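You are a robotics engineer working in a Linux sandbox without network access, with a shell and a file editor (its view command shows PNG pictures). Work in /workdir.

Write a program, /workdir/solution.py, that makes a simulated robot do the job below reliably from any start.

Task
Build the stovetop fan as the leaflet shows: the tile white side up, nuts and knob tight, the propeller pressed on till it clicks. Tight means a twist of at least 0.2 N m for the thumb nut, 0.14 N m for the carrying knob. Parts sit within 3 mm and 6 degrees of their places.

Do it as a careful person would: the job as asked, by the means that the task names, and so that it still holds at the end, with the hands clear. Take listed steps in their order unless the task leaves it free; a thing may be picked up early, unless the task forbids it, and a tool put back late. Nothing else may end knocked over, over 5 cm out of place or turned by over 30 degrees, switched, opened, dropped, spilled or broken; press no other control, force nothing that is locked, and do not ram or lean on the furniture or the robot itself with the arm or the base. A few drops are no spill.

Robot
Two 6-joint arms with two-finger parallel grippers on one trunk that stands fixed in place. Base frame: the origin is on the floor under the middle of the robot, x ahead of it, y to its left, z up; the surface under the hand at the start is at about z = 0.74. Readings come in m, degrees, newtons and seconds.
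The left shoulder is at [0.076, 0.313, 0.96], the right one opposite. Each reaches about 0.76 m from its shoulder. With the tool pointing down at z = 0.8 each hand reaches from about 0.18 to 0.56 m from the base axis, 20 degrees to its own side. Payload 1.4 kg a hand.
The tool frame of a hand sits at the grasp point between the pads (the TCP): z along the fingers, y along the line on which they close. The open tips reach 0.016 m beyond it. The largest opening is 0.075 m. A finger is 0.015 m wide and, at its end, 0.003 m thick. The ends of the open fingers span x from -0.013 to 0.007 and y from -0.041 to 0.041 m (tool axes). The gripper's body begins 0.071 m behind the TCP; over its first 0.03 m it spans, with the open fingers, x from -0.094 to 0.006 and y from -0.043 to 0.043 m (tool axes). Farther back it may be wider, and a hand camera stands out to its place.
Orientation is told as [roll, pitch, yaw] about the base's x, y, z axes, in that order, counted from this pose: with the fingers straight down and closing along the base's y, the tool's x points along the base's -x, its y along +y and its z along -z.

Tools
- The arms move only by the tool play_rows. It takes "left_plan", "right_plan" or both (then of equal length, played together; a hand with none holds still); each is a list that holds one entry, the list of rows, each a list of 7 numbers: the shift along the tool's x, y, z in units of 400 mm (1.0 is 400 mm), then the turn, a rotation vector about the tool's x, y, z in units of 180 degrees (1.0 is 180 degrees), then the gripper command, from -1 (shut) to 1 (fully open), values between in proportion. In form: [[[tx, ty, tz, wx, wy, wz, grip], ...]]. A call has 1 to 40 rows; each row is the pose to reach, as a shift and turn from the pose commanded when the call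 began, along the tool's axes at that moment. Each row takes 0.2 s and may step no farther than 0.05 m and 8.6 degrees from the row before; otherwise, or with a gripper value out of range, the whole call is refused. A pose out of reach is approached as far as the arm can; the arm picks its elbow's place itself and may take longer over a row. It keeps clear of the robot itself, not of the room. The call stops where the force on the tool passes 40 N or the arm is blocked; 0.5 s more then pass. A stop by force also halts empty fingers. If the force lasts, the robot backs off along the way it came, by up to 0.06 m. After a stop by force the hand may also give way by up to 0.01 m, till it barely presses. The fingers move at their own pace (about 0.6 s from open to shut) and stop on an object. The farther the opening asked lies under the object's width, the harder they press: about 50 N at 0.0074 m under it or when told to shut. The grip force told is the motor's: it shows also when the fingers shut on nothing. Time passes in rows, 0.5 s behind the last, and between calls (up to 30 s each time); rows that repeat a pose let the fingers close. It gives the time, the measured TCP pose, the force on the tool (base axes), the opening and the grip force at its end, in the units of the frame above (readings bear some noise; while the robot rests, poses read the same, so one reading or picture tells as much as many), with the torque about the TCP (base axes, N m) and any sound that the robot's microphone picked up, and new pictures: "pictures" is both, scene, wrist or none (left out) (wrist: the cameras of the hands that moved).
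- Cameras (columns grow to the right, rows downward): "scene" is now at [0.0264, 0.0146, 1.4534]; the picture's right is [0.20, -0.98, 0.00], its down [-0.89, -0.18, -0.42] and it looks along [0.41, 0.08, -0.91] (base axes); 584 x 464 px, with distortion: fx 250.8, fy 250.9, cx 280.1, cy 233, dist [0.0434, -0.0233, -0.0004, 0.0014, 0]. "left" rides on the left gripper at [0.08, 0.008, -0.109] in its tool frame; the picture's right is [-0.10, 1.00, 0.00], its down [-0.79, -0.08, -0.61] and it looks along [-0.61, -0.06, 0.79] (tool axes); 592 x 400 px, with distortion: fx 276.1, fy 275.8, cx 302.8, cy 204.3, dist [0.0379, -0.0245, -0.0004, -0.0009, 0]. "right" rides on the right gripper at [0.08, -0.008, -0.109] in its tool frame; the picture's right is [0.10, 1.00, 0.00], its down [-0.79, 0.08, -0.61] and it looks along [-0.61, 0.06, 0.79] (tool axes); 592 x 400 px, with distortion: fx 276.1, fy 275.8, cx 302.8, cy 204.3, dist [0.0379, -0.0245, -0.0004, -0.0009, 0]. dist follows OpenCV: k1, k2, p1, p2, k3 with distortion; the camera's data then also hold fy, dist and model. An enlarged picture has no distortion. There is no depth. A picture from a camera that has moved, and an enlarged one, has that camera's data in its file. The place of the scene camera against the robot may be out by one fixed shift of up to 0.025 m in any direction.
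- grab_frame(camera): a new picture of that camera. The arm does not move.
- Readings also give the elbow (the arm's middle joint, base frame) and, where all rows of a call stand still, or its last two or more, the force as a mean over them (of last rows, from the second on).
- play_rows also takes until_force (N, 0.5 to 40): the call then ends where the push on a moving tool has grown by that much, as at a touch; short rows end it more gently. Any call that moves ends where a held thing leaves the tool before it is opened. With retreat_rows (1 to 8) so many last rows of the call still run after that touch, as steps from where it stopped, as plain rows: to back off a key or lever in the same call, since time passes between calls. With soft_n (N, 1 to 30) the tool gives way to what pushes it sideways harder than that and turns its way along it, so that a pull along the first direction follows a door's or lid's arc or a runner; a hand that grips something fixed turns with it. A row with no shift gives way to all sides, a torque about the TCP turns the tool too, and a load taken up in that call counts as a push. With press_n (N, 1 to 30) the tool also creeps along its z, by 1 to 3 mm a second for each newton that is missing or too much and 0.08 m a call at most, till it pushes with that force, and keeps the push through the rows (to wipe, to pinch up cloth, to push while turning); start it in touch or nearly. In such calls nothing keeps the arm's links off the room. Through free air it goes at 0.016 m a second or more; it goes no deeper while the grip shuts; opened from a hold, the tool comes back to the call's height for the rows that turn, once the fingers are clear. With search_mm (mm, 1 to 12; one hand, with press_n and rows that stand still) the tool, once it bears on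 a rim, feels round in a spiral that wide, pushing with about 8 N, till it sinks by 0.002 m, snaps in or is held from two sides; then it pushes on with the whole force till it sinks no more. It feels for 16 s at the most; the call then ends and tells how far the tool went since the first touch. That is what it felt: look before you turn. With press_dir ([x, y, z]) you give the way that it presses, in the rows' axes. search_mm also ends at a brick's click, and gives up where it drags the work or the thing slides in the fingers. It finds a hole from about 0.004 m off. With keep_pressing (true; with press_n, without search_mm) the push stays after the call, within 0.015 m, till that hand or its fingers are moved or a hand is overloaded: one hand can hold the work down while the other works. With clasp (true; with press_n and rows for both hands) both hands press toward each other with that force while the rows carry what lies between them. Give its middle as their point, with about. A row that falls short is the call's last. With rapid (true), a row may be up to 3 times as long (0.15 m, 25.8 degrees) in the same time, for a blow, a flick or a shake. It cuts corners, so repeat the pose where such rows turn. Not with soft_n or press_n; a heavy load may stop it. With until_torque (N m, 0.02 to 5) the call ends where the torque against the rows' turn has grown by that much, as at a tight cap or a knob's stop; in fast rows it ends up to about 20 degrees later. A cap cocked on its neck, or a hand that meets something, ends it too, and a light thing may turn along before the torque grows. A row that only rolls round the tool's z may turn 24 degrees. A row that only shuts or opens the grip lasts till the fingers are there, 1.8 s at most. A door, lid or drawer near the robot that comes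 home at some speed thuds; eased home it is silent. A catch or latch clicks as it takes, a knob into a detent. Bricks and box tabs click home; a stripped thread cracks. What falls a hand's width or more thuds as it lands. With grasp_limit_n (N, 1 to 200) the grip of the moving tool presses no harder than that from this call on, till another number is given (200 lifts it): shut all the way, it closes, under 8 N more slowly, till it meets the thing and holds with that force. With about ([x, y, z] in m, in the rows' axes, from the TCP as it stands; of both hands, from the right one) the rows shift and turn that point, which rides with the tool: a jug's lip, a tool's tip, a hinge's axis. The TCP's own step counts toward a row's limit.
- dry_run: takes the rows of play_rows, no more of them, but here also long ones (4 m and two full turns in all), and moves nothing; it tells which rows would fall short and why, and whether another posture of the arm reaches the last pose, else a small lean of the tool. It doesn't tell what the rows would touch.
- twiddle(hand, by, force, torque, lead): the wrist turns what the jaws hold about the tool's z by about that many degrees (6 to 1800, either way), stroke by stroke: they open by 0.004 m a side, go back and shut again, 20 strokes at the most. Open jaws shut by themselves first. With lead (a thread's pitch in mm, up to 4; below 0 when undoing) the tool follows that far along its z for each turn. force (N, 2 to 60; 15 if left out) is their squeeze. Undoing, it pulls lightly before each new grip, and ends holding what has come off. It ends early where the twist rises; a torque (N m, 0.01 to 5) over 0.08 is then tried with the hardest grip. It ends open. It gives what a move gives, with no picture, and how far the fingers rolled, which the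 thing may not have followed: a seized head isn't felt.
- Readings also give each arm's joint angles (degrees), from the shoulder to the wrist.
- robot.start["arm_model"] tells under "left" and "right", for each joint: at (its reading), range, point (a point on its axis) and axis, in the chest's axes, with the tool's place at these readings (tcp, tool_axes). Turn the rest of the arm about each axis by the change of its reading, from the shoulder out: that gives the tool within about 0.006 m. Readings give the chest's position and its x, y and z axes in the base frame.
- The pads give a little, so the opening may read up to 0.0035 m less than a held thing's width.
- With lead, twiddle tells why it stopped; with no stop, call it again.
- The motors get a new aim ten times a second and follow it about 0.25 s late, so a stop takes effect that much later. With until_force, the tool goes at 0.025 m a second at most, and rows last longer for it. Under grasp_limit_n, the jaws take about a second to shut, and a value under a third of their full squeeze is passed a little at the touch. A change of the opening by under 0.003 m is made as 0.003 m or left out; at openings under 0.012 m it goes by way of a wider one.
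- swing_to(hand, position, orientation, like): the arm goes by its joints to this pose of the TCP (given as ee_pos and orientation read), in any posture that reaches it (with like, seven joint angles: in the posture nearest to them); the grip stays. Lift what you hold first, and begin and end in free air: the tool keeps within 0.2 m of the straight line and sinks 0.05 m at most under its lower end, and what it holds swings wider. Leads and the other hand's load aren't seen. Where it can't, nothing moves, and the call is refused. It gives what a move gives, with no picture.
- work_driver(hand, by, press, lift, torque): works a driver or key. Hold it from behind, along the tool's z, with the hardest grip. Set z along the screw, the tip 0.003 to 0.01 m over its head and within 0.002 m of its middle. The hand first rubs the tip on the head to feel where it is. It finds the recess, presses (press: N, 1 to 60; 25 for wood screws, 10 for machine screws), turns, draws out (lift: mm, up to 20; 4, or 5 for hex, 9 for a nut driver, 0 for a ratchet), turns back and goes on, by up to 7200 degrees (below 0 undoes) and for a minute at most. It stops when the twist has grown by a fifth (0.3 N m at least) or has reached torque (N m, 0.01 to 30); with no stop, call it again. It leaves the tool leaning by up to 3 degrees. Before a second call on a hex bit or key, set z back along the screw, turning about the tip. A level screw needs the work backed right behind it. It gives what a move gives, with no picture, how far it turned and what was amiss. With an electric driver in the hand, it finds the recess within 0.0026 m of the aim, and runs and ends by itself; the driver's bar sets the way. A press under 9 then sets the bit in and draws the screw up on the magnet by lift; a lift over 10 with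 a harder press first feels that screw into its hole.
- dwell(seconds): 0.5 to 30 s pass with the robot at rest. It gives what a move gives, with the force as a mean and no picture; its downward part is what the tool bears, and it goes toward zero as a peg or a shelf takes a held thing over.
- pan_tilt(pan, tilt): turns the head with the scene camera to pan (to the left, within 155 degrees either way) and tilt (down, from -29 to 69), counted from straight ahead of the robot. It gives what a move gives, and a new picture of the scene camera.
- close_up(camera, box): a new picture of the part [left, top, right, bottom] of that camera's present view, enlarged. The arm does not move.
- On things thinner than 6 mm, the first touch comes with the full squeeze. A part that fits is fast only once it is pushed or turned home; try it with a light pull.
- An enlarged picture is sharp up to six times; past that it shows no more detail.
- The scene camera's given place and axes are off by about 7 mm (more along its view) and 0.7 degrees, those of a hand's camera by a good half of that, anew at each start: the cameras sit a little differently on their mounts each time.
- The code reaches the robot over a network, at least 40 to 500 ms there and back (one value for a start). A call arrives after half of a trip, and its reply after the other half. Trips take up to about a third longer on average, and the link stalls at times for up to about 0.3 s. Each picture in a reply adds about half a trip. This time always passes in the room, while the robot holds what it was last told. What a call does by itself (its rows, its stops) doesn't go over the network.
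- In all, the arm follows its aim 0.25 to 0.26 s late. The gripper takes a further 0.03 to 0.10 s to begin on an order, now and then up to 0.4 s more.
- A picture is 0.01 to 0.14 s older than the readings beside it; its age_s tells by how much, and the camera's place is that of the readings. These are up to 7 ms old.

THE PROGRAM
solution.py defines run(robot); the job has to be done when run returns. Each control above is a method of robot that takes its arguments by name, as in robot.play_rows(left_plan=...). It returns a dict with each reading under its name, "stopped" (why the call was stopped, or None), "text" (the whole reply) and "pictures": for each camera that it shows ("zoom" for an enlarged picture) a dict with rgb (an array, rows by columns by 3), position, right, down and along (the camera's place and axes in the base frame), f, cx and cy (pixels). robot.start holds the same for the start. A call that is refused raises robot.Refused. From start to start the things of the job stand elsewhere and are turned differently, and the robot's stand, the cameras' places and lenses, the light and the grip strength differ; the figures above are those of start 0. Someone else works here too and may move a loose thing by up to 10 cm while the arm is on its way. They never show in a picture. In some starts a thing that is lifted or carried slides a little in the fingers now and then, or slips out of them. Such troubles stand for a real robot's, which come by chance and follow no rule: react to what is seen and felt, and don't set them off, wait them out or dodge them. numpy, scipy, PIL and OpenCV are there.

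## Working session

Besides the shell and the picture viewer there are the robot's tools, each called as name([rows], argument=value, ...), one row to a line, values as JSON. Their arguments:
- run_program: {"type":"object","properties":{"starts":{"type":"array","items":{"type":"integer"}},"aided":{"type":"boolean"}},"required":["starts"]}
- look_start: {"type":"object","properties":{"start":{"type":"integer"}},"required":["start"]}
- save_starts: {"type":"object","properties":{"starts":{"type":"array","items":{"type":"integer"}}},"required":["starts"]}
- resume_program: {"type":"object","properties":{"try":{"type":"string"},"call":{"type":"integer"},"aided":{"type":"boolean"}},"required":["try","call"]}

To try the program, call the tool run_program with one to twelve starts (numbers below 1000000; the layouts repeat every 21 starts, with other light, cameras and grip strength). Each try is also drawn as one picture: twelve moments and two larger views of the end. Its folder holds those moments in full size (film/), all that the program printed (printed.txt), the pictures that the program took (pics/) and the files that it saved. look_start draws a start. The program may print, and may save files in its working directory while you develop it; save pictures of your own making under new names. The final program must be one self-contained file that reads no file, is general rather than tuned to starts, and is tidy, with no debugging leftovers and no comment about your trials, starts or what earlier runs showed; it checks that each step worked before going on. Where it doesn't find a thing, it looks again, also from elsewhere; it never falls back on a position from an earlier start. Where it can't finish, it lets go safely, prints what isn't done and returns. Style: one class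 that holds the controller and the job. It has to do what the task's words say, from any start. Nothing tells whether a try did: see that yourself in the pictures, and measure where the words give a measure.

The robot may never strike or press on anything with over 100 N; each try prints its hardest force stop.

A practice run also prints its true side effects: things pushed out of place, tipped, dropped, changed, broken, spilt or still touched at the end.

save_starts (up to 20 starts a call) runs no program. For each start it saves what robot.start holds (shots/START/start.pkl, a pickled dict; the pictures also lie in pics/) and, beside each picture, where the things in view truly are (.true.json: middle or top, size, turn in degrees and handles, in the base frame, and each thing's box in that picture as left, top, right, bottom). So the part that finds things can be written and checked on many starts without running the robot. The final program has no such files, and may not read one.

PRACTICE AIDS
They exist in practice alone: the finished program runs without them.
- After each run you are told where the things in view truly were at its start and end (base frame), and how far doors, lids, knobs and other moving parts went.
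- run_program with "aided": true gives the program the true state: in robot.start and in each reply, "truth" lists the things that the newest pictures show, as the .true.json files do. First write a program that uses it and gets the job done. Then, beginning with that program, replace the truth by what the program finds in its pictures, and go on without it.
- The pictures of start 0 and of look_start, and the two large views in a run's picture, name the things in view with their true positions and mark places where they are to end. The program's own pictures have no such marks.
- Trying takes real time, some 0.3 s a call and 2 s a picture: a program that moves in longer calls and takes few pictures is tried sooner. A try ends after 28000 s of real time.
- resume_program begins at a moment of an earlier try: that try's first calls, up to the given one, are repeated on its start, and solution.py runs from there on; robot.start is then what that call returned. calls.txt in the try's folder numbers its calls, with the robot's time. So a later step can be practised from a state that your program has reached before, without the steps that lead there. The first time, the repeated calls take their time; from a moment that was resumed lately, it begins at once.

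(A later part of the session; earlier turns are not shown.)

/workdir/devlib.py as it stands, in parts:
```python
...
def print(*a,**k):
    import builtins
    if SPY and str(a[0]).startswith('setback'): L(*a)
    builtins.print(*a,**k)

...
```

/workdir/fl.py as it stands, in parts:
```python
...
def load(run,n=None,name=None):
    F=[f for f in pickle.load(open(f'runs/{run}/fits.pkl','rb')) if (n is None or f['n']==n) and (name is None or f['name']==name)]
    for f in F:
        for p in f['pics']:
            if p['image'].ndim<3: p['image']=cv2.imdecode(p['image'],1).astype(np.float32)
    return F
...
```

```bash
cd /workdir && cat devlib.py dev_a.py ed.py lg mk.sh off.py
```

```text
import pickle,os
np.set_printoptions(precision=2,suppress=True,linewidth=200)
def truth_pose(t):
    n=t['name'].split()[-1]; c=np.array(t['centre'])*1000
    return standing(c[0],c[1],t['yaw'])@shift(*{'foot':(0,18.5,0),'block':(0,3.5,0),'motor':(0,21.5,0)}.get(n,(0,0,0)))
def small(p): return {k:(np.clip(np.rint(v),0,255).astype(np.uint8) if k=='image' else v) for k,v in p.items() if isinstance(k,str)}
def draw(pic,shape,pose,blockers=(),g=.7,a=None):
    if a is None: a=cv2.LUT(cv2.cvtColor(cv2.convertScaleAbs(pic['image']),cv2.COLOR_RGB2BGR),(255*(np.arange(256)/255.)**g).astype(np.uint8))
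    e=visible_edges(shape,pose,pic,blockers)
    if len(e['index']):
      e['spread']=np.hypot(.6,.15*e['scale']);e['offset'],e['merit']=edge_candidates(pic,e,4);gap,tr=match_edges(e,e['pixel'],e['spread'])
      for u,t in zip(e['pixel'],tr): cv2.circle(a,tuple(np.rint(u*16).astype(int)),12,(0,255,0) if t>.4 else (0,0,255),-1,cv2.LINE_AA,4)
    return a
class Spy:
    """wraps the robot: counts calls, logs"""
    def __init__(s,robot,n=0): s._r=robot;s.n=n;s.start=robot.start;s.Refused=robot.Refused;s.t=0;s.truth=None;s.log=open('log.txt','w',buffering=1)
    def __getattr__(s,name):
        f=getattr(s._r,name)
        def g(**k):
            s.n+=1;r=f(**k);s.t=r.get('time',s.t);s.last=r
            if r.get('truth'): s.truth=r['truth']
            odd=[x for x in r if not x.startswith(('taken','left_','right_','chest','head','time','stopped','text','pictures','truth')) and 'times; it has' not in x and 'joints allow' not in x]
            if odd: L('ODD',name,{x:r[x] for x in odd})
            if r.get('stopped') or name in('twiddle',) or 'press_n' in k: L(name,{a:b for a,b in k.items() if 'plan' not in a},'->',' | '.join(l for l in r['text'].split('\n') if not l.startswith(('left_','right_','chest','head','time','left joints','right joints')))[:600])
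            return r
        return g
SPY=None
def L(*a):
    print(f'[{SPY.n} {SPY.t:.0f}s]',*a,file=SPY.log)
_search,_fit=search_pose,fit_pose
def named(shape): return next((n for n,k in KINDS.items() if len(k.shape['point'])==len(shape['point']) and len(k.shape['solids'])==len(shape['solids'])),'fan' if len(shape['point'])>300 else 'fing')
DEPTH=[0];FITS=[]
def record(shape,pictures,blockers,pose,q,guess):
    d=to_twist(inv(guess)@pose);L(f'  fit {named(shape)} q={q:.2f} at',pose[:3,3],f'yaw {heading(pose[:3,0]):.1f} tilt {angle_between(pose[:3,2],Z):.1f} d',d)
    os.makedirs('fits',exist_ok=True)
    for i,p in enumerate(pictures): cv2.imwrite(f'fits/{SPY.n:04d}_{named(shape)}{i}.jpg',draw(p,shape,pose,blockers),[1,88])
    if q<.5 and len(FITS)<150: FITS.append(dict(n=SPY.n,name=named(shape),shape=shape,pose=pose,q=q,blockers=blockers,guess=guess,pics=[dict(small(p),image=cv2.imencode('.jpg',small(p)['image'],[1,97])[1]) for p in pictures]))
def search_pose(shape,guesses,pictures,stiffness,blockers=(),*a,**k):
    DEPTH[0]+=1;pose,q=_search(shape,guesses,pictures,stiffness,blockers,*a,**k);DEPTH[0]-=1
    record(shape,pictures,blockers,pose,q,guesses[len(guesses)//2]);return pose,q
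def fit_pose(shape,pose0,pictures,stiffness,blockers=(),*a,**k):
    pose,q=_fit(shape,pose0,pictures,stiffness,blockers,*a,**k)
    if not DEPTH[0]: record(shape,pictures,blockers,pose,q,pose0)
    return pose,q
_follow=FanBuilder.follow;MV=[]
def follow(s,arm,path,*a,**k):
    q0=arm.q;s0=arm.sag;r=_follow(s,arm,path,*a,**k);e=arm.q-path[-1];MV.append((SPY.n,arm.side,q0,[q0,*path][-2],path[-1],arm.q,s0,arm.strain,arm.load.name if arm.load else '',a,k))
    L(f'    mv {arm.side[0]} {arm.load.name if arm.load else ""} d',np.round(path[-1]-q0,1),'err',e,'mm',np.round((forward(arm.side,arm.q)-forward(arm.side,path[-1]))[:3,3],1),'F',arm.force,'sag',np.round(arm.sag,1));return r
FanBuilder.follow=follow
_watch=FanBuilder.watch
def watch(s,arm,seat,*a,**k):
    r=_watch(s,arm,seat,*a,**k);L('WATCH',arm.load.name,r[:3,3],'tilt',np.round(np.degrees(r[:2,2]),1),f'yaw {heading(r[:3,0]):.1f} q {arm.load.clarity:.2f} fan',np.round(s.foot.pose[:3,3],1),np.round(np.degrees(s.foot.pose[2,:2]),1));return r
FanBuilder.watch=watch
def part(b,name): return next(p for p in b.parts if p.name==name)
def begin(robot,ck=None):
    global SPY
    SPY=Spy(robot)
    if ck is None: return FanBuilder(SPY)
    b=FanBuilder.__new__(FanBuilder);d=pickle.load(open('/workdir/runs/'+ck,'rb'));SPY.n=d.pop('_n');b.__dict__.update(d);b.robot=SPY
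    for p in b.parts:
        p.kind=KINDS[p.name]
        if hasattr(p,'way'): p.way=Way(*p.way)
        if p is not b.foot or len(b.parts)==11: p.shape=p.kind.shape
    if not hasattr(b,'seats'): b.seats={'block':shift(-.8,0,84),'motor':shift(-.4,-25.5,123.6)}
    if not hasattr(b,'block'): b.block=SimpleNamespace(name='block',kind=KINDS['block'],shape=KINDS['block'].shape,pose=None,hand=None,fitted=True)
    if not hasattr(b,'viewers'): b.viewers=[];b.head=SimpleNamespace(side='scene')
    b.block.kind=KINDS['block']
    if hasattr(b.block,'way'): b.block.way=Way(*b.block.way)
    for a in b.arms.values():
        if not hasattr(a,'looks'): a.looks=1
        if not hasattr(a,'strain'): a.strain=np.zeros(6)
    return b
def save(b,name):
    d={k:v for k,v in b.__dict__.items() if k!='robot'};d['_n']=SPY.n;d['cameras']={n:{k:v for k,v in c.items() if k in('pose','f','centre','size')} for n,c in b.cameras.items()}
    W=[(p,p.way) for p in b.parts+[b.block] if hasattr(p,'way')]
    for p,w in W: p.way=tuple(w)
    pickle.dump(d,open(f'{name}.pkl','wb'))
    for p,w in W: p.way=w
    L('checkpoint',name)
def guarded(f):
    def run(robot):
        import traceback
        try: f(robot)
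        except Exception as e: L(traceback.format_exc());print('EXC',repr(e)[:200])
        pickle.dump(FITS,open('fits.pkl','wb'));pickle.dump(KD,open('kd.pkl','wb'));pickle.dump(MV,open('mv.pkl','wb'))
    return run
def stereo(b,arms,t,guess,tag=''):
    pics=[];keep=b.foot.pose
    for a in arms:
        b.foot.pose=keep
        p=b.look_at_fan(a,guess[:3,3],15 if not hasattr(a,'seen') else 4);a.seen=1
        pics.append(dict(p,pose=keep@inv(b.foot.pose)@p['pose']))
    b.foot.pose=keep
    P,q=fit_pose(t.shape,keep@guess,pics,leeway([5,5,5,5,5,5]),b.blockers([t]),3)
    R=inv(keep)@P;L('STEREO',tag,R[:3,3],'tilt',np.round(np.degrees(R[:2,2]),1),f'yaw {heading(R[:3,0]):.1f} q {q:.2f}');return R
def snap(b,o,pt,r=22):
    pic=b.zoom(o.side,apply(b.foot.pose,[pt]),r);cv2.imwrite(f'side{SPY.n:04d}.png',(255*(pic['image'][::-1,::-1,::-1].clip(0,255)/255)**.7).astype(np.uint8))
_send=FanBuilder.send;KD=[]
def send(s,arm,aims,*a,**k):
    r=_send(s,arm,aims,*a,**k);KD.append((SPY.n,arm.side,arm.aim,arm.q,arm.force,arm.torque,arm.load.name if arm.load else '',SPY.last.get(arm.side+'_grasp_force'),arm.width));return r
FanBuilder.send=send
_measure=FanBuilder.measure
def measure(s,arm,p,seat):
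    r=_measure(s,arm,p,seat);L('MEASURE',p.name,None if r is None else to_twist(r));return r
FanBuilder.measure=measure
_pick=FanBuilder.pick
def pick(s,p,way):
    L('PICK',p.name,tuple(way),p.pose[:2,3]);return _pick(s,p,way)
FanBuilder.pick=pick
def trace(name):
    f=getattr(FanBuilder,name)
    def g(s,*a,**k):
        L(name.upper(),*[x.name for x in a if hasattr(x,'kind')]);return f(s,*a,**k)
    setattr(FanBuilder,name,g)
for n in('make_reachable','draw_nearer','search','review','brace'): trace(n)
_squeeze=FanBuilder.squeeze
def squeeze(s,st,force):
    r=_squeeze(s,st,force);L('SQUEEZE',force,r.get('heard'),s.front.force,s.rear.force,np.round(apply(inv(s.tool(s.rear)),s.tool(s.front)[:3,3]),1));return r
FanBuilder.squeeze=squeeze
def print(*a,**k):
    import builtins
    if SPY and str(a[0]).startswith('setback'): L(*a)
    builtins.print(*a,**k)

_gauge=FanBuilder.gauge
def gauge(s,arm,p,seat):
    r=_gauge(s,arm,p,seat);L(f'GAUGE {p.name} {r:.2f} expected {p.height:.2f} fan',s.foot.pose[:2,3],f'{heading(s.foot.pose[:3,0]):.1f}');return r
FanBuilder.gauge=gauge
_twist=FanBuilder.twist;TW=[]
def twist(s,arm):
    r=_twist(s,arm);TW.append(r);return r
FanBuilder.twist=twist
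def logged(name):
    f=getattr(FanBuilder,name)
    def g(s,arm,p,sw,*a):
        TW.clear();r=f(s,arm,p,sw,*a);L(name.upper(),arm.side,len(sw),a,round(p.twist,2),'T',np.array(TW),'fan',s.foot.pose[:2,3],f'{heading(s.foot.pose[:3,0]):.1f} hand',to_twist(inv(s.foot.pose@sw[-1])@s.tool(arm))[[0,1,2,5]]);return r
    setattr(FanBuilder,name,g)
logged('run_down');logged('tighten')

def tru(b,tag=''):
    if not b.robot.start.get('truth'): return
    b.call('grab_frame',camera='scene')
    foot=next((t for t in SPY.truth if t['name'].endswith('foot')),None)
    if foot is None: return
    F=truth_pose(foot);o=[]
    for t in SPY.truth:
        c=apply(inv(F),np.array(t['centre'])*1000)
        if np.linalg.norm(c[:2])<100 and t is not foot: o.append(f"{t['name'].split()[-1][:5]} {c[0]:.0f},{c[1]:.0f},{c[2]:.0f} y{wrap(t['yaw']-foot['yaw']):.0f} t{t['tilt']}")
    L('TRUE',tag,foot['centre'],foot['yaw'],' | '.join(o))
def whole(b,first=0,last=99):
    import time
    steps=list(b.steps().items())
    for k,(name,step) in enumerate(steps):
        if not first<=k<=last: continue
        L('STEP',k,name,f'cpu {time.process_time():.0f}')
        ok=b.attempt(step)
        tru(b,name)
        if k==0 and ok: L('offsets',[a.offsets for a in b.arms.values()],[p.name for p in b.parts if p.pose is None])
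        if not ok: print('FAILED',name);L('FAILED',name);break
        save(b,f's{k}')
    else: print('DONE');L('DONE',f'cpu {time.process_time():.0f}')
    if last==99: b.attempt(b.clear_away);tru(b,'end')
@guarded
def run(robot):
    whole(begin(robot))
def sub(f,a,b,c=1):
    f=f if '.' in f else next(__import__('glob').iglob(f'src/{f}_*.py'))
    s=open(f).read(); assert a in s,(f,a); open(f,'w').write(s.replace(a,b) if c==0 else s.replace(a,b,c))
def setfn(f,name,new):
    """replace the def called name (method or function) by new text"""
    import re
    f=f if '.' in f else next(__import__('glob').iglob(f'src/{f}_*.py'))
    s=open(f).read();m=re.search(r'^( *)def '+name+r'\(',s,re.M);assert m,(f,name);ind=m.group(1)
    e=re.search(r'\n+(?= {0,%d}\S)'%len(ind),s[m.end():]);end=m.end()+e.start() if e else len(s.rstrip('\n'))
    new=new.strip('\n')
    open(f,'w').write(s[:m.start()]+new+s[end:] if new else s[:m.start()].rstrip('\n')+s[end:])
#!/bin/bash
# lg RUN : log without fits and moves
grep -v "  fit\|  mv\|^    \|^  File" /workdir/runs/$1*/log.txt | cut -c1-${2:-170}
#!/bin/bash
cd /workdir; python3 - "$@" <<'P'
import sys,glob
parts=[open(f).read().rstrip('\n') for f in sorted(glob.glob('src/*.py'))]
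out=''
for p in parts: out+=('' if not out else '\n\n' if p.startswith('    ') else '\n\n\n')+p
open('built.py','w').write(out+'\n')
for f in sys.argv[1:]: out+='\n\n\n'+open(f).read()
open('solution.py','w').write(out.rstrip('\n')+'\n')
P
import pickle
exec(open('built.py').read())
np.set_printoptions(precision=1,suppress=True,linewidth=200)
def state(ck):
    b=FanBuilder.__new__(FanBuilder);d=pickle.load(open('/workdir/runs/'+ck,'rb'));d.pop('_n');b.__dict__.update(d)
    for p in b.parts:
        p.kind=KINDS[p.name]
        if p is not b.foot: p.shape=p.kind.shape
    return b
_state=state
def state(ck):
    b=_state(ck)
    if not hasattr(b,'seats'): b.seats={'block':shift(-.8,0,84),'motor':shift(-.4,-25.5,123.6)}
    for a in b.arms.values():
        if not hasattr(a,'strain'): a.strain=np.zeros(6)
    return b
```

```bash
cd /workdir && ls runs | tail -20; for s in 0 16 18 7; do echo "== $s"; grep -v "  fit\|  mv\|^    \|^  File" runs/068_start$s/log.txt | cut -c1-200 | head -24; done
```

```text
063_start1
064_start1
065_start1
066_start1
067_start1
067_start12
067_start8
067_start9
068_start0
068_start1
068_start12
068_start16
068_start17
068_start18
068_start2
068_start3
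068_start4
068_start7
068_start8
068_start9
== 0
[0 0s] STEP 0 finding the parts cpu 1
[69 102s] TRUE finding the parts [0.605, 0.02, 0.791] -178.0 
[69 102s] offsets [array([-0.3 ,  0.32, -0.15,  2.22,  1.98, -3.06]), array([ 1.46, -0.4 ,  0.52, -1.04,  0.35, -3.77])] []
[69 102s] checkpoint s0
[69 102s] STEP 1 the foot cpu 32
[69 102s] PICK motor ('left', 90, 0) [377.13 102.42]
[77 135s] setback: the fingers do not hold the motor
[82 149s] setback: the fingers do not hold the motor
[86 155s] setback: the fingers do not hold the motor
[90 161s] setback: the fingers do not hold the motor
[94 167s] setback: the fingers do not hold the motor
[98 173s] setback: the fingers do not hold the motor
[99 173s] TRUE the foot [0.605, 0.02, 0.791] -178.0 
[99 173s] FAILED the foot
[103 180s] setback: the fingers do not hold the motor
[107 186s] setback: the fingers do not hold the motor
[111 192s] setback: the fingers do not hold the motor
[115 198s] setback: the fingers do not hold the motor
[119 204s] setback: the fingers do not hold the motor
[123 210s] setback: the fingers do not hold the motor
[124 210s] TRUE end [0.605, 0.02, 0.791] -178.0 
== 16
[0 0s] STEP 0 finding the parts cpu 1
[69 91s] TRUE finding the parts [0.412, 0.128, 0.791] -35.0 
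[69 91s] offsets [array([-0.23, -0.57,  0.33, -1.29, -0.04, -0.19]), array([ 0.37, -0.41,  0.89, -1.73,  1.49,  0.79])] []
[69 91s] checkpoint s0
[69 91s] STEP 1 the foot cpu 31
[69 91s] PICK motor ('right', 90, 10) [426.34  -4.87]
[81 124s] setback: the fingers do not hold the motor
[85 132s] setback: the fingers do not hold the motor
[89 139s] setback: the fingers do not hold the motor
[93 145s] setback: the fingers do not hold the motor
[97 152s] setback: the fingers do not hold the motor
[101 158s] setback: the fingers do not hold the motor
[102 158s] TRUE the foot [0.412, 0.128, 0.791] -35.0 
[102 158s] FAILED the foot
[106 165s] setback: the fingers do not hold the motor
[110 172s] setback: the fingers do not hold the motor
[114 178s] setback: the fingers do not hold the motor
[118 185s] setback: the fingers do not hold the motor
[122 191s] setback: the fingers do not hold the motor
[126 198s] setback: the fingers do not hold the motor
[127 198s] TRUE end [0.412, 0.128, 0.791] -35.0 
== 18
[0 0s] STEP 0 finding the parts cpu 1
[88 107s] TRUE finding the parts [0.627, -0.033, 0.791] 7.0 
[88 107s] offsets [array([-1.82,  1.45, -1.9 ,  4.36, -0.52, -1.79]), array([ 1.52, -0.27,  0.2 , -1.99,  0.16, -3.51])] ['thermometer']
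[88 107s] checkpoint s0
[88 107s] STEP 1 the foot cpu 49
[88 107s] PICK motor ('right', 90, 10) [407.53 -53.12]
[98 148s] setback: the fingers do not hold the motor
[102 154s] setback: the fingers do not hold the motor
[106 159s] setback: the fingers do not hold the motor
[110 165s] setback: the fingers do not hold the motor
[114 170s] setback: the fingers do not hold the motor
[118 176s] setback: the fingers do not hold the motor
[119 176s] TRUE the foot [0.627, -0.033, 0.791] 7.0 
[119 176s] FAILED the foot
[123 182s] setback: the fingers do not hold the motor
[127 187s] setback: the fingers do not hold the motor
[131 193s] setback: the fingers do not hold the motor
[135 198s] setback: the fingers do not hold the motor
[139 204s] setback: the fingers do not hold the motor
[143 209s] setback: the fingers do not hold the motor
[144 209s] TRUE end [0.627, -0.033, 0.791] 7.0 
== 7
[0 0s] STEP 0 finding the parts cpu 1
[67 87s] TRUE finding the parts [0.452, 0.104, 0.791] 143.0 
[67 87s] offsets [array([ 0.87, -0.8 ,  0.55, -3.02, -1.93,  0.32]), array([-0.68,  0.08,  0.25,  0.27,  2.33, -1.52])] []
[67 87s] checkpoint s0
[67 87s] STEP 1 the foot cpu 30
[67 87s] PICK motor ('right', 90, 10) [506.99 -58.43]
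[81 119s] setback: the fingers do not hold the motor
[85 126s] setback: the fingers do not hold the motor
[89 131s] setback: the fingers do not hold the motor
[93 137s] setback: the fingers do not hold the motor
[97 142s] setback: the fingers do not hold the motor
[101 147s] setback: the fingers do not hold the motor
[102 147s] TRUE the foot [0.452, 0.104, 0.791] 143.0 
[102 147s] FAILED the foot
[106 153s] setback: the fingers do not hold the motor
[110 158s] setback: the fingers do not hold the motor
[114 163s] setback: the fingers do not hold the motor
[118 169s] setback: the fingers do not hold the motor
[122 174s] setback: the fingers do not hold the motor
[126 179s] setback: the fingers do not hold the motor
[127 179s] TRUE end [0.452, 0.104, 0.791] 143.0 
```

```bash
cd /workdir && diff <(sed -n '/def lean_in/,/def slot_in/p' src_v2/n_fitting.py) <(sed -n '/def lean_in/,/def slot_in/p' src/n_fitting.py); sed -n '/def lean_in/,/def slot_in/p' src_v2/n_fitting.py
```

```text
3c3
<         corner first, is drawn into the nook there, and is then laid flat."""
---
>         corner first, is drawn into the nook there, and drops flat when it is let go."""
7,8c7,8
<         def cocked(off, up, angle=4.5):
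<             return seat @ shift(*nook * (half - off) + Z * up) @ turn(unit(np.cross(Z, nook)), angle) @ shift(*-nook * half)
---
>         def cocked(off, up):
>             return seat @ shift(*nook * (half - off) + Z * up) @ turn(unit(np.cross(Z, nook)), 4.5) @ shift(*-nook * half)
9a10
>         self.watch(arm, seat, 15)
13c14
<             self.slide(arm, self.hand_for(arm, cocked(-pull, -1)), .15, False)
---
>             self.slide(arm, self.hand_for(arm, cocked(-pull, -3.5)), .15, False)
17d17
<         self.slide(arm, self.hand_for(arm, cocked(-2, -1, 0)), .2, False)
    def lean_in(self, part, seat, rise, tilts, nook=None):
        """For a seat that fits too closely for a straight drop: the part goes in with its near edge or
        corner first, is drawn into the nook there, and is then laid flat."""
        arm, half = self.bring(part, seat, rise, tilts), part.kind.width / 2
        nook = np.sign(apply(inv(self.foot.pose), shoulder(arm.side))) * [1, 1, 0] if nook is None else nook

        def cocked(off, up, angle=4.5):
            return seat @ shift(*nook * (half - off) + Z * up) @ turn(unit(np.cross(Z, nook)), angle) @ shift(*-nook * half)

        self.descend(arm, cocked(2.5, rise), rise, .9)
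        for pull in range(4, 9):
            before = self.watch(arm, seat)[:3, 3] * nook
            self.slide(arm, self.hand_for(arm, cocked(-pull, -1)), .15, False)
            after = self.watch(arm, seat)[:3, 3] * nook
            if after[:2].min() > -.5 and np.max(after - before) < .5:
                break
        self.slide(arm, self.hand_for(arm, cocked(-2, -1, 0)), .2, False)
        self.release(arm, part.kind.width + 10)
        self.withdraw(arm)
        return arm

    def slot_in(self, part, seat, rise, tilts):
```

```bash
cd /workdir && cat > t.py <<'E'
import pickle,numpy as np
np.set_printoptions(precision=1,suppress=True,linewidth=200)
for s in (0,16,18,7,3,12):
    kd=pickle.load(open(f'runs/068_start{s}/kd.pkl','rb'))
    print(s,[(k[0],k[6][:3],k[7],round(k[8],1)) for k in kd if k[6]=='motor'][:5])
E
python3 t.py; grep -A12 "PICK motor" runs/068_start0/log.txt | cut -c1-170; ls runs/068_start0/fits | tail -8;  ls runs/068_start7/fits | tail -8
```

```text
0 [(78, 'mot', 49.5, 36.5), (80, 'mot', 50.1, 36.5), (82, 'mot', 49.9, 36.5), (83, 'mot', 50.3, 36.5), (85, 'mot', 50.2, 36.5)]
16 [(83, 'mot', 59.2, 36.5), (84, 'mot', 59.4, 36.5), (85, 'mot', 59.0, 36.5), (87, 'mot', 59.3, 36.5), (88, 'mot', 58.7, 36.5)]
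18 [(100, 'mot', 58.0, 36.6), (101, 'mot', 57.7, 36.6), (102, 'mot', 58.0, 36.6), (104, 'mot', 58.2, 36.6), (105, 'mot', 57.9, 36.6)]
7 [(83, 'mot', 59.1, 36.5), (84, 'mot', 58.8, 36.5), (85, 'mot', 58.7, 36.5), (87, 'mot', 58.9, 36.5), (88, 'mot', 59.1, 36.5)]
3 [(106, 'mot', 56.0, 29.2), (108, 'mot', 56.0, 29.2), (110, 'mot', 56.3, 29.2), (111, 'mot', 55.8, 29.2), (1281, 'mot', 55.5, 29.2)]
12 [(83, 'mot', 58.8, 29.3), (85, 'mot', 59.4, 29.3), (87, 'mot', 58.7, 29.3), (88, 'mot', 59.2, 29.3)]
[69 102s] PICK motor ('left', 90, 0) [377.13 102.42]
[71 127s]     mv l  d [ 90.   45.7 -21.4 -12.9   0.5  56.5] err [ 0.19  0.42  0.05  0.29 -0.37 -0.03] mm [-3.5 -0.6 -2.4] F [ 0.3 -0.6  0.2] sag [-0.  -0.   0.2 -0.   0. 
[72 127s]   fit motor q=0.71 at [371.23 100.01 742.53] yaw -62.3 tilt 0.6 d [-0.63 -6.3   5.9   0.18 -0.18  0.1 ]
[73 130s]     mv l  d [ 0.2 -0.2  2.  -2.6 -0.1  0.6] err [-0.05  0.26 -0.05  0.13  0.11 -0.17] mm [-0.5  1.1 -1.5] F [ 0.9 -0.9  0.1] sag [-0.  -0.   0.2  0.   0.  -0. ]
[74 130s]   fit motor q=0.72 at [370.37  98.66 742.27] yaw -62.6 tilt 0.4 d [ 0.79 -1.39 -0.25 -0.13 -0.07 -0.26]
[75 133s]     mv l  d [ 0.2  4.8  2.2 -7.4 -0.1  0.1] err [-0.1   0.09  0.19 -0.08  0.16  0.24] mm [-0.4  1.4 -1.3] F [ 0.   0.7 -0.8] sag [-0.  -0.   0.2  0.   0.  -0. ]
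[76 133s]   fit motor q=0.69 at [370.26  98.53 740.82] yaw -62.7 tilt 0.2 d [ 0.07 -0.16 -1.45 -0.36  0.17 -0.11]
[77 135s] setback: the fingers do not hold the motor
[80 139s]     mv l motor d [ 0.  -4.4 -2.   6.4 -0.   0. ] err [-0.05  0.38  0.02 -0.4  -0.   -0.05] mm [ 0.6  0.  -2.5] F [-0.6  0.6 -0.6] sag [-0.  -0.   0.2  0.   0.  
[82 149s]     mv l motor d [   0.2    6.5  -10.6    3.9   -0.3 -114.2] err [-0.14  0.45 -0.25  0.07  0.1  -0.08] mm [ 0.6  1.1 -2. ] F [ 1.9 -0.9 -0.1] sag [-0.1  0.2  0.
[82 149s] setback: the fingers do not hold the motor
[85 153s]     mv l motor d [ 0.  -3.4 -2.9  6.3 -0.   0. ] err [-0.07  0.34  0.1  -0.44  0.    0.03] mm [ 0.6  0.2 -2.8] F [ 2.  -0.1 -1.3] sag [-0.1  0.2  0.1  0.1  0.1 
[86 155s]     mv l motor d [ 0.3  2.6  3.  -5.9 -0.1  0.1] err [-0.06  0.14  0.25  0.22  0.1   0.29] mm [-2.5  2.  -1.7] F [ 0.1  0.1 -0.4] sag [-0.1  0.2  0.2  0.1  0.1 
0064_knob0.jpg
0065_spacer0.jpg
0066_spacer0.jpg
0067_nut0.jpg
0068_nut0.jpg
0072_motor0.jpg
0074_motor0.jpg
0076_motor0.jpg
0065_nut0.jpg
0066_nut0.jpg
0070_motor0.jpg
0072_motor0.jpg
0074_motor0.jpg
0076_motor0.jpg
0078_motor0.jpg
0080_motor0.jpg
```

View /workdir/runs/068_start0/fits/0076_motor0.jpg

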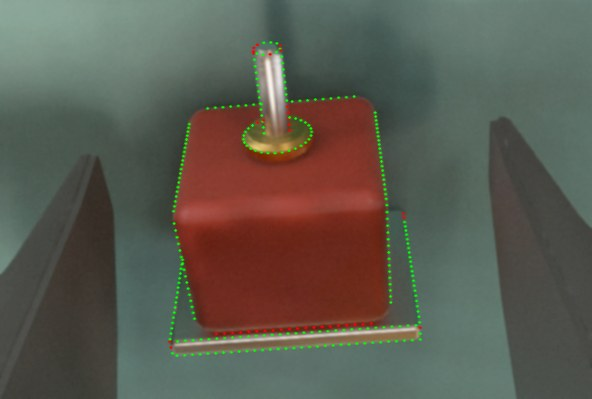

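```bash
cd /workdir && for r in 068_start17 068_start4 068_start8 068_start3 068_start1; do echo "== $r"; sed -n '/STEP 2/,/STEP 3/p' runs/$r/log.txt | grep "WATCH\|MEASURE\|setback\|TRUE\|PICK" | cut -c1-120 | head -22 | tail -12; done
```

```text
== 068_start17
[253 397s] WATCH thermometer [0.   3.9  5.27] tilt [ 0.3 -6.5] yaw 15.0 q 0.73 fan [348.6  21.5 737.9] [-0.7 -0.1]
[256 400s] WATCH thermometer [0.1  3.72 5.32] tilt [ 0.3 -6.6] yaw 14.9 q 0.72 fan [348.4  21.6 737.9] [-0.7 -0.1]
[258 400s] WATCH thermometer [0.09 3.83 5.26] tilt [ 0.2 -6.6] yaw 14.9 q 0.71 fan [348.4  21.6 737.8] [-0.7 -0.1]
[261 403s] WATCH thermometer [0.06 3.8  5.22] tilt [ 0.3 -6.7] yaw 14.9 q 0.72 fan [349.   21.1 737.8] [-0.7 -0.1]
[263 403s] WATCH thermometer [0.08 3.73 5.29] tilt [ 0.2 -6.7] yaw 14.9 q 0.72 fan [349.   21.1 737.8] [-0.7 -0.1]
[266 407s] WATCH thermometer [0.09 3.72 5.23] tilt [ 0.2 -6.7] yaw 14.9 q 0.71 fan [348.7  21.4 738. ] [-0.7 -0.1]
[274 417s] MEASURE thermometer [ 0.55  2.11  3.72  6.97 -1.22 -2.15]
[274 417s] setback: the thermometer does not sit in its place
[303 455s] MEASURE thermometer [-0.22  2.23  3.59  6.74  1.02 -3.44]
[303 455s] setback: no hand can reach the thermometer
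[326 470s] setback: no hand can reach the thermometer
[346 484s] setback: no hand can reach the thermometer
== 068_start4
[171 263s] WATCH thermometer [0.33 4.47 5.24] tilt [ 0.  -6.5] yaw -0.6 q 0.68 fan [347.3  19.3 740.8] [-0.6  0.2]
[174 266s] WATCH thermometer [0.43 4.41 5.38] tilt [-0.1 -6.5] yaw -0.5 q 0.67 fan [346.6  20.1 740.9] [-0.7  0.3]
[176 266s] WATCH thermometer [0.39 4.35 5.28] tilt [ 0.  -6.5] yaw -0.6 q 0.68 fan [346.8  19.8 740.8] [-0.7  0.2]
[179 268s] WATCH thermometer [0.23 4.44 5.06] tilt [ 0.  -6.7] yaw -0.9 q 0.68 fan [346.4  20.1 741.2] [-0.6  0.2]
[181 268s] WATCH thermometer [0.37 3.98 5.14] tilt [-0.  -6.7] yaw -0.8 q 0.67 fan [346.4  20.1 741.2] [-0.6  0.2]
[184 271s] WATCH thermometer [0.33 3.57 5.03] tilt [-0.  -6.8] yaw -0.8 q 0.68 fan [346.1  20.3 740.9] [-0.7  0.2]
[192 283s] MEASURE thermometer None
[192 283s] setback: the thermometer does not sit in its place
[221 317s] MEASURE thermometer [-0.22  4.46  3.93 11.14  0.33 -0.12]
[221 317s] setback: no hand can reach the thermometer
[245 332s] setback: no hand can reach the thermometer
[266 344s] setback: no hand can reach the thermometer
== 068_start8
[210 317s] WATCH thermometer [ 1.28 -3.8   5.57] tilt [ 0.3 -3.7] yaw 28.5 q 0.68 fan [351.   23.2 739.3] [-0.4  0.1]
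[213 320s] WATCH thermometer [ 2.32 -2.31  6.15] tilt [-0.6 -6.4] yaw 28.1 q 0.66 fan [351.9  24.6 739.6] [-0.5  0.1]
[221 331s] MEASURE thermometer [ 1.84  3.04  4.17  8.27 -3.49  0.76]
[221 331s] setback: the thermometer does not sit in its place
[251 376s] MEASURE thermometer [ 0.16  5.4   4.57 12.1   0.24  2.46]
[251 376s] PICK thermometer ('right', 90, 35) [315.7  -16.49]
[272 410s] WATCH thermometer [ 2.22 -0.77 29.51] tilt [-1.1  1.1] yaw 15.4 q 0.70 fan [353.2  23.1 739.9] [-0.4  0.1]
[275 413s] WATCH thermometer [-0.29  0.12  8.02] tilt [0.2 0.3] yaw 15.7 q 0.76 fan [353.   23.3 739.7] [-0.3  0.2]
[278 415s] WATCH thermometer [-0.06 -1.12  5.05] tilt [-0.1  0.5] yaw 15.8 q 0.75 fan [354.5  24.  739.8] [-0.4  0.3]
[281 417s] WATCH thermometer [-0.06 -1.75  3.62] tilt [-0.2  0.4] yaw 15.8 q 0.76 fan [355.3  24.6 739.7] [-0.4  0.2]
[284 419s] WATCH thermometer [ 0.14 -1.58  3.77] tilt [-0.5  0.2] yaw 16.1 q 0.74 fan [355.5  24.8 739.8] [-0.4  0.3]
[287 421s] WATCH thermometer [ 0.12 -1.53  3.72] tilt [-0.5  0.2] yaw 16.1 q 0.74 fan [355.2  25.1 739.8] [-0.4  0.3]
== 068_start3
[320 586s] WATCH thermometer [-0.21  2.91  5.34] tilt [ 0.1 -4.2] yaw 120.5 q 0.68 fan [341.9  21.8 739.6] [-0.4 -0. ]
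[323 590s] WATCH thermometer [0.38 4.51 5.22] tilt [ 0.1 -6.6] yaw 120.4 q 0.70 fan [341.6  22.  739.7] [-0.4 -0.1]
[325 590s] WATCH thermometer [0.39 4.6  5.24] tilt [ 0.1 -6.6] yaw 120.5 q 0.68 fan [341.6  22.  739.7] [-0.4 -0.1]
[328 594s] WATCH thermometer [0.44 4.37 5.21] tilt [ 0.  -6.6] yaw 120.1 q 0.68 fan [341.4  22.3 739.9] [-0.4 -0. ]
[330 594s] WATCH thermometer [0.46 4.4  5.18] tilt [-0.  -6.6] yaw 120.1 q 0.69 fan [341.3  22.3 739.9] [-0.4 -0.1]
[333 599s] WATCH thermometer [0.49 4.35 5.18] tilt [-0.  -6.6] yaw 120.1 q 0.69 fan [341.5  22.2 739.9] [-0.4 -0.1]
[335 599s] WATCH thermometer [0.44 4.41 5.17] tilt [-0.  -6.7] yaw 120.1 q 0.69 fan [341.5  22.2 739.9] [-0.4 -0.1]
[338 603s] WATCH thermometer [0.42 4.42 5.17] tilt [ 0.  -6.7] yaw 120.1 q 0.67 fan [341.4  22.2 739.9] [-0.4 -0.1]
[340 603s] WATCH thermometer [0.42 4.49 5.16] tilt [ 0.  -6.6] yaw 120.1 q 0.68 fan [341.4  22.3 739.9] [-0.4 -0. ]
[343 607s] WATCH thermometer [0.39 4.02 5.11] tilt [ 0.  -6.7] yaw 119.9 q 0.69 fan [342.1  21.8 739.8] [-0.4 -0.1]
[351 620s] MEASURE thermometer [-0.17 -0.52  0.72  0.13 -0.47  1.68]
[352 620s] TRUE the thermometer [0.322, 0.009, 0.791] -45.0 therm 1,-57,15 y-60 t0
== 068_start1
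[163 290s] WATCH thermometer [0.06 2.92 5.64] tilt [ 0.4 -4.7] yaw 60.9 q 0.72 fan [346.9  21.9 740.1] [-0.6  0.1]
[166 294s] WATCH thermometer [0.49 3.93 5.57] tilt [ 0.2 -6.4] yaw 60.7 q 0.68 fan [346.7  22.3 740.4] [-0.6  0.2]
[168 294s] WATCH thermometer [0.3 4.6 5.4] tilt [ 0.2 -6.5] yaw 60.7 q 0.68 fan [346.7  22.3 740.4] [-0.6  0.2]
[171 298s] WATCH thermometer [0.4  4.34 5.51] tilt [ 0.3 -6.5] yaw 60.8 q 0.68 fan [347.1  21.9 740.5] [-0.6  0.2]
[173 298s] WATCH thermometer [0.39 4.48 5.47] tilt [ 0.2 -6.5] yaw 60.7 q 0.68 fan [347.1  21.9 740.5] [-0.6  0.2]
[176 302s] WATCH thermometer [0.46 4.28 5.51] tilt [ 0.2 -6.5] yaw 60.8 q 0.68 fan [346.9  22.2 740.5] [-0.6  0.2]
[178 302s] WATCH thermometer [0.44 4.42 5.45] tilt [ 0.2 -6.6] yaw 60.8 q 0.67 fan [346.9  22.2 740.5] [-0.6  0.2]
[181 307s] WATCH thermometer [0.44 4.45 5.49] tilt [ 0.1 -6.6] yaw 60.7 q 0.66 fan [346.7  22.4 740.4] [-0.6  0.2]
[183 307s] WATCH thermometer [0.44 4.47 5.47] tilt [ 0.1 -6.7] yaw 60.7 q 0.68 fan [346.7  22.4 740.4] [-0.6  0.2]
[186 311s] WATCH thermometer [0.55 3.96 5.52] tilt [ 0.2 -7. ] yaw 60.7 q 0.65 fan [346.4  22.5 740.2] [-0.7  0.2]
[194 324s] MEASURE thermometer [ 0.19  0.32  0.64  0.25 -0.62  0.79]
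[195 324s] TRUE the thermometer [0.346, 0.013, 0.791] -45.0 therm -0,-58,15 y-97 t0
```

```bash
cd /workdir && for r in 067_start1 067_start8 067_start9 067_start12; do echo "== $r"; sed -n '/STEP 2/,/STEP 3/p' runs/$r/log.txt | grep "WATCH\|MEASURE\|setback\|TRUE\|PICK" | cut -c1-90 | tail -8; done
```

```text
== 067_start1
[132 240s] WATCH thermometer [-0.3   4.14  5.99] tilt [ 0.3 -6.1] yaw 75.3 q 0.70 fan [350
[135 244s] WATCH thermometer [-0.17  4.08  5.95] tilt [ 0.2 -6.3] yaw 75.4 q 0.70 fan [350
[137 244s] WATCH thermometer [-0.22  4.11  5.91] tilt [ 0.2 -6.3] yaw 75.4 q 0.68 fan [350
[140 247s] WATCH thermometer [ 0.74 -3.49  4.33] tilt [ 0.1 -5.4] yaw 75.3 q 0.69 fan [350
[142 247s] WATCH thermometer [ 0.59 -3.15  4.19] tilt [ 0.2 -5.5] yaw 75.2 q 0.69 fan [350
[145 251s] WATCH thermometer [ 0.73 -3.46  4.06] tilt [ 0.  -5.4] yaw 75.2 q 0.67 fan [351
[154 266s] MEASURE thermometer [ 0.3  -0.1   0.61  0.1  -0.77  1.45]
[155 266s] TRUE the thermometer [0.35, 0.014, 0.791] -45.0 therm 0,-58,15 y-73 t0
== 067_start8
[248 355s] WATCH thermometer [0.58 0.63 4.84] tilt [ 0.2 -5.6] yaw 60.5 q 0.68 fan [352.5 
[251 358s] WATCH thermometer [0.3  0.62 4.56] tilt [ 0.2 -5.8] yaw 60.4 q 0.70 fan [351.7 
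[253 358s] WATCH thermometer [0.37 0.73 4.52] tilt [ 0.2 -5.8] yaw 60.5 q 0.68 fan [351.6 
[256 360s] WATCH thermometer [ 0.31 -1.48  4.41] tilt [-0.1 -5.6] yaw 60.3 q 0.69 fan [351
[258 360s] WATCH thermometer [ 0.4  -1.22  4.36] tilt [-0.1 -5.7] yaw 60.2 q 0.70 fan [351
[261 362s] WATCH thermometer [ 0.31 -1.15  4.34] tilt [-0.1 -5.8] yaw 60.2 q 0.69 fan [352
[270 375s] MEASURE thermometer [ 0.13  0.29  0.66  0.54 -0.27  1.59]
[271 375s] TRUE the thermometer [0.331, 0.007, 0.791] -45.0 therm -0,-58,15 y104 t0
== 067_start9
[157 302s] WATCH thermometer [0.31 3.86 5.22] tilt [ 0.1 -6.1] yaw 30.3 q 0.73 fan [345.1 
[160 306s] WATCH thermometer [0.34 3.76 5.2 ] tilt [ 0.1 -6.1] yaw 30.3 q 0.73 fan [345.3 
[162 306s] WATCH thermometer [0.35 3.45 5.23] tilt [ 0.2 -6. ] yaw 30.3 q 0.72 fan [345.2 
[165 310s] WATCH thermometer [ 0.49 -2.94  4.74] tilt [ 0.1 -5.1] yaw 30.2 q 0.71 fan [345
[167 310s] WATCH thermometer [ 0.47 -3.2   4.83] tilt [ 0.1 -5.1] yaw 30.2 q 0.70 fan [345
[170 314s] WATCH thermometer [ 0.13 -1.64  3.86] tilt [ 0.2 -5.9] yaw 30.0 q 0.69 fan [345
[179 328s] MEASURE thermometer [-0.3   0.27  0.53  0.82 -0.   -0.13]
[180 328s] TRUE the thermometer [0.332, -0.002, 0.791] -46.0 therm 1,-58,15 y83 t0
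== 067_start12
[155 250s] WATCH thermometer [0.35 2.8  5.36] tilt [ 0.3 -5. ] yaw 91.0 q 0.69 fan [349.3 
[158 253s] WATCH thermometer [0.35 3.21 5.16] tilt [ 0.2 -6. ] yaw 91.2 q 0.70 fan [348.7 
[160 253s] WATCH thermometer [0.2  3.54 5.05] tilt [ 0.3 -6.2] yaw 91.0 q 0.71 fan [348.6 
[163 255s] WATCH thermometer [ 0.37 -1.59  3.88] tilt [ 0.1 -5.3] yaw 91.0 q 0.65 fan [348
[165 255s] WATCH thermometer [ 0.5  -2.22  4.03] tilt [ 0.2 -5.2] yaw 90.9 q 0.68 fan [348
[168 258s] WATCH thermometer [ 0.67 -2.66  3.48] tilt [ 0.2 -5.1] yaw 91.0 q 0.64 fan [348
[174 266s] MEASURE thermometer [-0.17  0.01  0.99  0.04 -0.24 -0.3 ]
[175 266s] TRUE the thermometer [0.332, 0.006, 0.791] -45.0 therm -1,-57,15 y-173 t0
```

```bash
cd /workdir && cat mont.py; ls runs/068_start17/fits | grep -E "02(3|4|5|6|7)" | tr '\n' ' '; sed -n '/STEP 2/,/STEP 3/p' runs/068_start17/log.txt | grep "WATCH\|MEASURE\|mv" | cut -c1-150 | sed -n 6,34p
```

```text
import sys, cv2, numpy as np
def montage(files, out, cols=2, scale=1.0, label=True):
    ims=[]
    for f in files:
        im=cv2.imread(f) if isinstance(f,str) else f
        if scale!=1: im=cv2.resize(im,None,fx=scale,fy=scale,interpolation=cv2.INTER_AREA if scale<1 else cv2.INTER_CUBIC)
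        im=im.copy()
        if label and isinstance(f,str): cv2.putText(im,'/'.join(f.split('/')[-3:]).replace('pics/',''),(4,14),0,0.45,(0,255,255),1)
        ims.append(im)
    h=max(i.shape[0] for i in ims); w=max(i.shape[1] for i in ims)
    rows=(len(ims)+cols-1)//cols
    M=np.zeros((rows*h,cols*w,3),np.uint8)
    for k,im in enumerate(ims):
        r,c=divmod(k,cols); M[r*h:r*h+im.shape[0],c*w:c*w+im.shape[1]]=im
    cv2.imwrite(out,M)
if __name__=='__main__':
    montage(sys.argv[4:],sys.argv[1],int(sys.argv[2]),float(sys.argv[3]))
0023_thermometer0.jpg 0024_knob0.jpg 0025_spacer0.jpg 0026_spacer0.jpg 0027_nut0.jpg 0232_foot0.jpg 0232_foot1.jpg 0232_thermometer0.jpg 0235_foot0.jpg 0235_foot1.jpg 0235_thermometer0.jpg 0238_foot0.jpg 0238_foot1.jpg 0238_thermometer0.jpg 0241_foot0.jpg 0241_foot1.jpg 0241_thermometer0.jpg 0243_foot0.jpg 0243_foot1.jpg 0243_thermometer0.jpg 0246_foot0.jpg 0246_foot1.jpg 0246_thermometer0.jpg 0248_foot0.jpg 0248_foot1.jpg 0248_thermometer0.jpg 0251_foot0.jpg 0251_foot1.jpg 0251_thermometer0.jpg 0253_foot0.jpg 0253_foot1.jpg 0253_thermometer0.jpg 0256_foot0.jpg 0256_foot1.jpg 0256_thermometer0.jpg 0258_foot0.jpg 0258_foot1.jpg 0258_thermometer0.jpg 0261_foot0.jpg 0261_foot1.jpg 0261_thermometer0.jpg 0263_foot0.jpg 0263_foot1.jpg 0263_thermometer0.jpg 0266_foot0.jpg 0266_foot1.jpg 0266_thermometer0.jpg 0271_foot0.jpg 0271_foot1.jpg 0274_foot0.jpg 0274_foot1.jpg 0274_thermometer0.jpg 0274_thermometer1.jpg [219 364s]     mv r  d [0.3 0.  0.  0.  0.  0.1] err [-0.3   0.04 -0.09  0.12 -0.02 -0.2 ] mm [ 1.9 -2.1 -0. ] F [-0.6 -0.2  0.1] sag [ 0.2  0.2 -0.4 
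[221 366s]     mv r  d [0.3 0.  0.  0.  0.  0.1] err [-0.25  0.01 -0.05  0.08  0.   -0.14] mm [ 1.7 -1.8  0.1] F [0.9 0.3 0.1] sag [ 0.2  0.2 -0.4  0.
[225 370s]     mv r thermometer d [-0.5 -5.4 -1.3  6.9 -0.2 -0.5] err [ 0.02  0.19  1.26 -0.51  0.2  -0.01] mm [-3.9 -3.5 -7.8] F [ 1.6  0.9 -0.7] sag
[227 380s]     mv r thermometer d [  9.7 -36.8  67.  -41.   20.   35.6] err [0.12 0.23 0.1  0.39 0.38 0.25] mm [-1.9 -2.3 -2.4] F [-0.4  0.   0.2] sag
[229 380s] WATCH thermometer [ 0.2  -4.91 28.74] tilt [-1.2  0.9] yaw 15.3 q 0.80 fan [348.9  20.4 738.3] [-0.8 -0.1]
[230 384s]     mv r thermometer d [ -0.5   2.7   5.1 -13.2  -0.9   0.1] err [-0.06  0.03  0.42 -0.15 -0.06  0.1 ] mm [-1.7 -2.  -1.6] F [-0.5 -0.4  0.
[232 384s] WATCH thermometer [ 0.38 -2.96  6.61] tilt [0.1 0.2] yaw 15.3 q 0.79 fan [349.2  20.9 738.1] [-0.8 -0. ]
[233 386s]     mv r thermometer d [ 0.   1.4  0.  -2.4  0.   0.2] err [ 0.08  0.07 -0.05  0.25  0.04  0.11] mm [-0.9 -0.3 -0.7] F [ 0.3  2.1 -1.4] sag
[235 386s] WATCH thermometer [-0.16  0.39  2.32] tilt [ 0.5 -0.5] yaw 15.0 q 0.74 fan [348.9  21.6 738.2] [-0.9 -0. ]
[236 388s]     mv r thermometer d [ 0.   0.   0.  -0.4  0.  -0.2] err [ 0.01  0.04 -0.11 -0.02  0.04 -0.28] mm [0.7 0.4 0.2] F [ 0.1 -0.4 -0.6] sag [0
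[238 388s] WATCH thermometer [0.02 2.84 3.08] tilt [ 0.2 -1.1] yaw 15.5 q 0.74 fan [348.9  21.3 738.3] [-0.8 -0.1]
[239 391s]     mv r thermometer d [0.  1.9 0.  0.  0.  0. ] err [ 0.02 -1.   -0.08 -0.33  0.02 -0.05] mm [3.7 4.  6.7] F [-1.6 -1.3  3.7] sag [0.2 0.4
[241 391s] WATCH thermometer [-0.17  1.14 -1.13] tilt [ 0.5 -0.9] yaw 15.4 q 0.72 fan [348.8  20.9 738. ] [-0.7 -0.1]
[243 391s] WATCH thermometer [-0.18  3.87  5.4 ] tilt [ 0.4 -5.4] yaw 15.5 q 0.73 fan [348.8  20.9 738. ] [-0.8 -0.1]
[244 394s]     mv r thermometer d [ 0.3  0.7  1.1 -0.8  0.5  0. ] err [-0.3  -0.67 -0.38 -0.69 -0.21  0.1 ] mm [6.2 5.  6.6] F [-1.5 -1.4  3.9] sag [0
[246 394s] WATCH thermometer [0.01 3.97 5.35] tilt [ 0.3 -6.3] yaw 15.2 q 0.71 fan [349.3  20.9 738.1] [-0.8 -0.1]
[248 394s] WATCH thermometer [0.07 3.87 5.4 ] tilt [ 0.3 -6.2] yaw 15.2 q 0.72 fan [349.2  20.8 738.1] [-0.8 -0.1]
[249 397s]     mv r thermometer d [0.3 0.6 0.5 0.6 0.3 0.1] err [-0.11 -0.52 -0.15 -1.38 -0.19  0.16] mm [5.6 6.1 6.1] F [ 0.3 -1.2  1.2] sag [0.2 0.4
[251 397s] WATCH thermometer [0.07 3.76 5.29] tilt [ 0.4 -6.4] yaw 15.0 q 0.72 fan [348.6  21.5 738. ] [-0.7 -0.1]
[253 397s] WATCH thermometer [0.   3.9  5.27] tilt [ 0.3 -6.5] yaw 15.0 q 0.73 fan [348.6  21.5 737.9] [-0.7 -0.1]
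[254 400s]     mv r thermometer d [0.3 0.4 0.5 1.  0.3 0.1] err [-0.21 -0.43 -0.29 -1.45 -0.17 -0.07] mm [6.9 6.3 6.2] F [0.5 0.2 0.3] sag [0.2 0.4 0.
[256 400s] WATCH thermometer [0.1  3.72 5.32] tilt [ 0.3 -6.6] yaw 14.9 q 0.72 fan [348.4  21.6 737.9] [-0.7 -0.1]
[258 400s] WATCH thermometer [0.09 3.83 5.26] tilt [ 0.2 -6.6] yaw 14.9 q 0.71 fan [348.4  21.6 737.8] [-0.7 -0.1]
[259 403s]     mv r thermometer d [0.2 0.3 0.6 1.2 0.2 0.1] err [-0.35 -0.31 -0.49 -1.4  -0.23 -0.21] mm [8.2 6.5 6.3] F [-1.   0.   0.6] sag [0.2 0.4
[261 403s] WATCH thermometer [0.06 3.8  5.22] tilt [ 0.3 -6.7] yaw 14.9 q 0.72 fan [349.   21.1 737.8] [-0.7 -0.1]
[263 403s] WATCH thermometer [0.08 3.73 5.29] tilt [ 0.2 -6.7] yaw 14.9 q 0.72 fan [349.   21.1 737.8] [-0.7 -0.1]
[264 407s]     mv r thermometer d [0.2 0.2 0.7 1.3 0.2 0.2] err [-0.18 -0.21 -0.64 -1.4  -0.19 -0.11] mm [8.  7.8 6.3] F [ 0.1  0.3 -0.7] sag [0.2 0.4
[266 407s] WATCH thermometer [0.09 3.72 5.23] tilt [ 0.2 -6.7] yaw 14.9 q 0.71 fan [348.7  21.4 738. ] [-0.7 -0.1]
[269 412s]     mv r  d [ -0.4 -10.1   1.5   8.6  -0.2  -0.3] err [-0.07 -0.42  0.62 -0.63  0.1  -0.01] mm [-0.2 -1.2  0.7] F [-0.2  0.6 -0.6] sag [ 0.
```

```bash
cd /workdir && F=runs/068_start17/fits; python3 mont.py tmp/m.png 2 1 $F/0238_thermometer0.jpg $F/0266_thermometer0.jpg $F/0274_thermometer0.jpg $F/0274_thermometer1.jpg
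```

```text
(no output)
```

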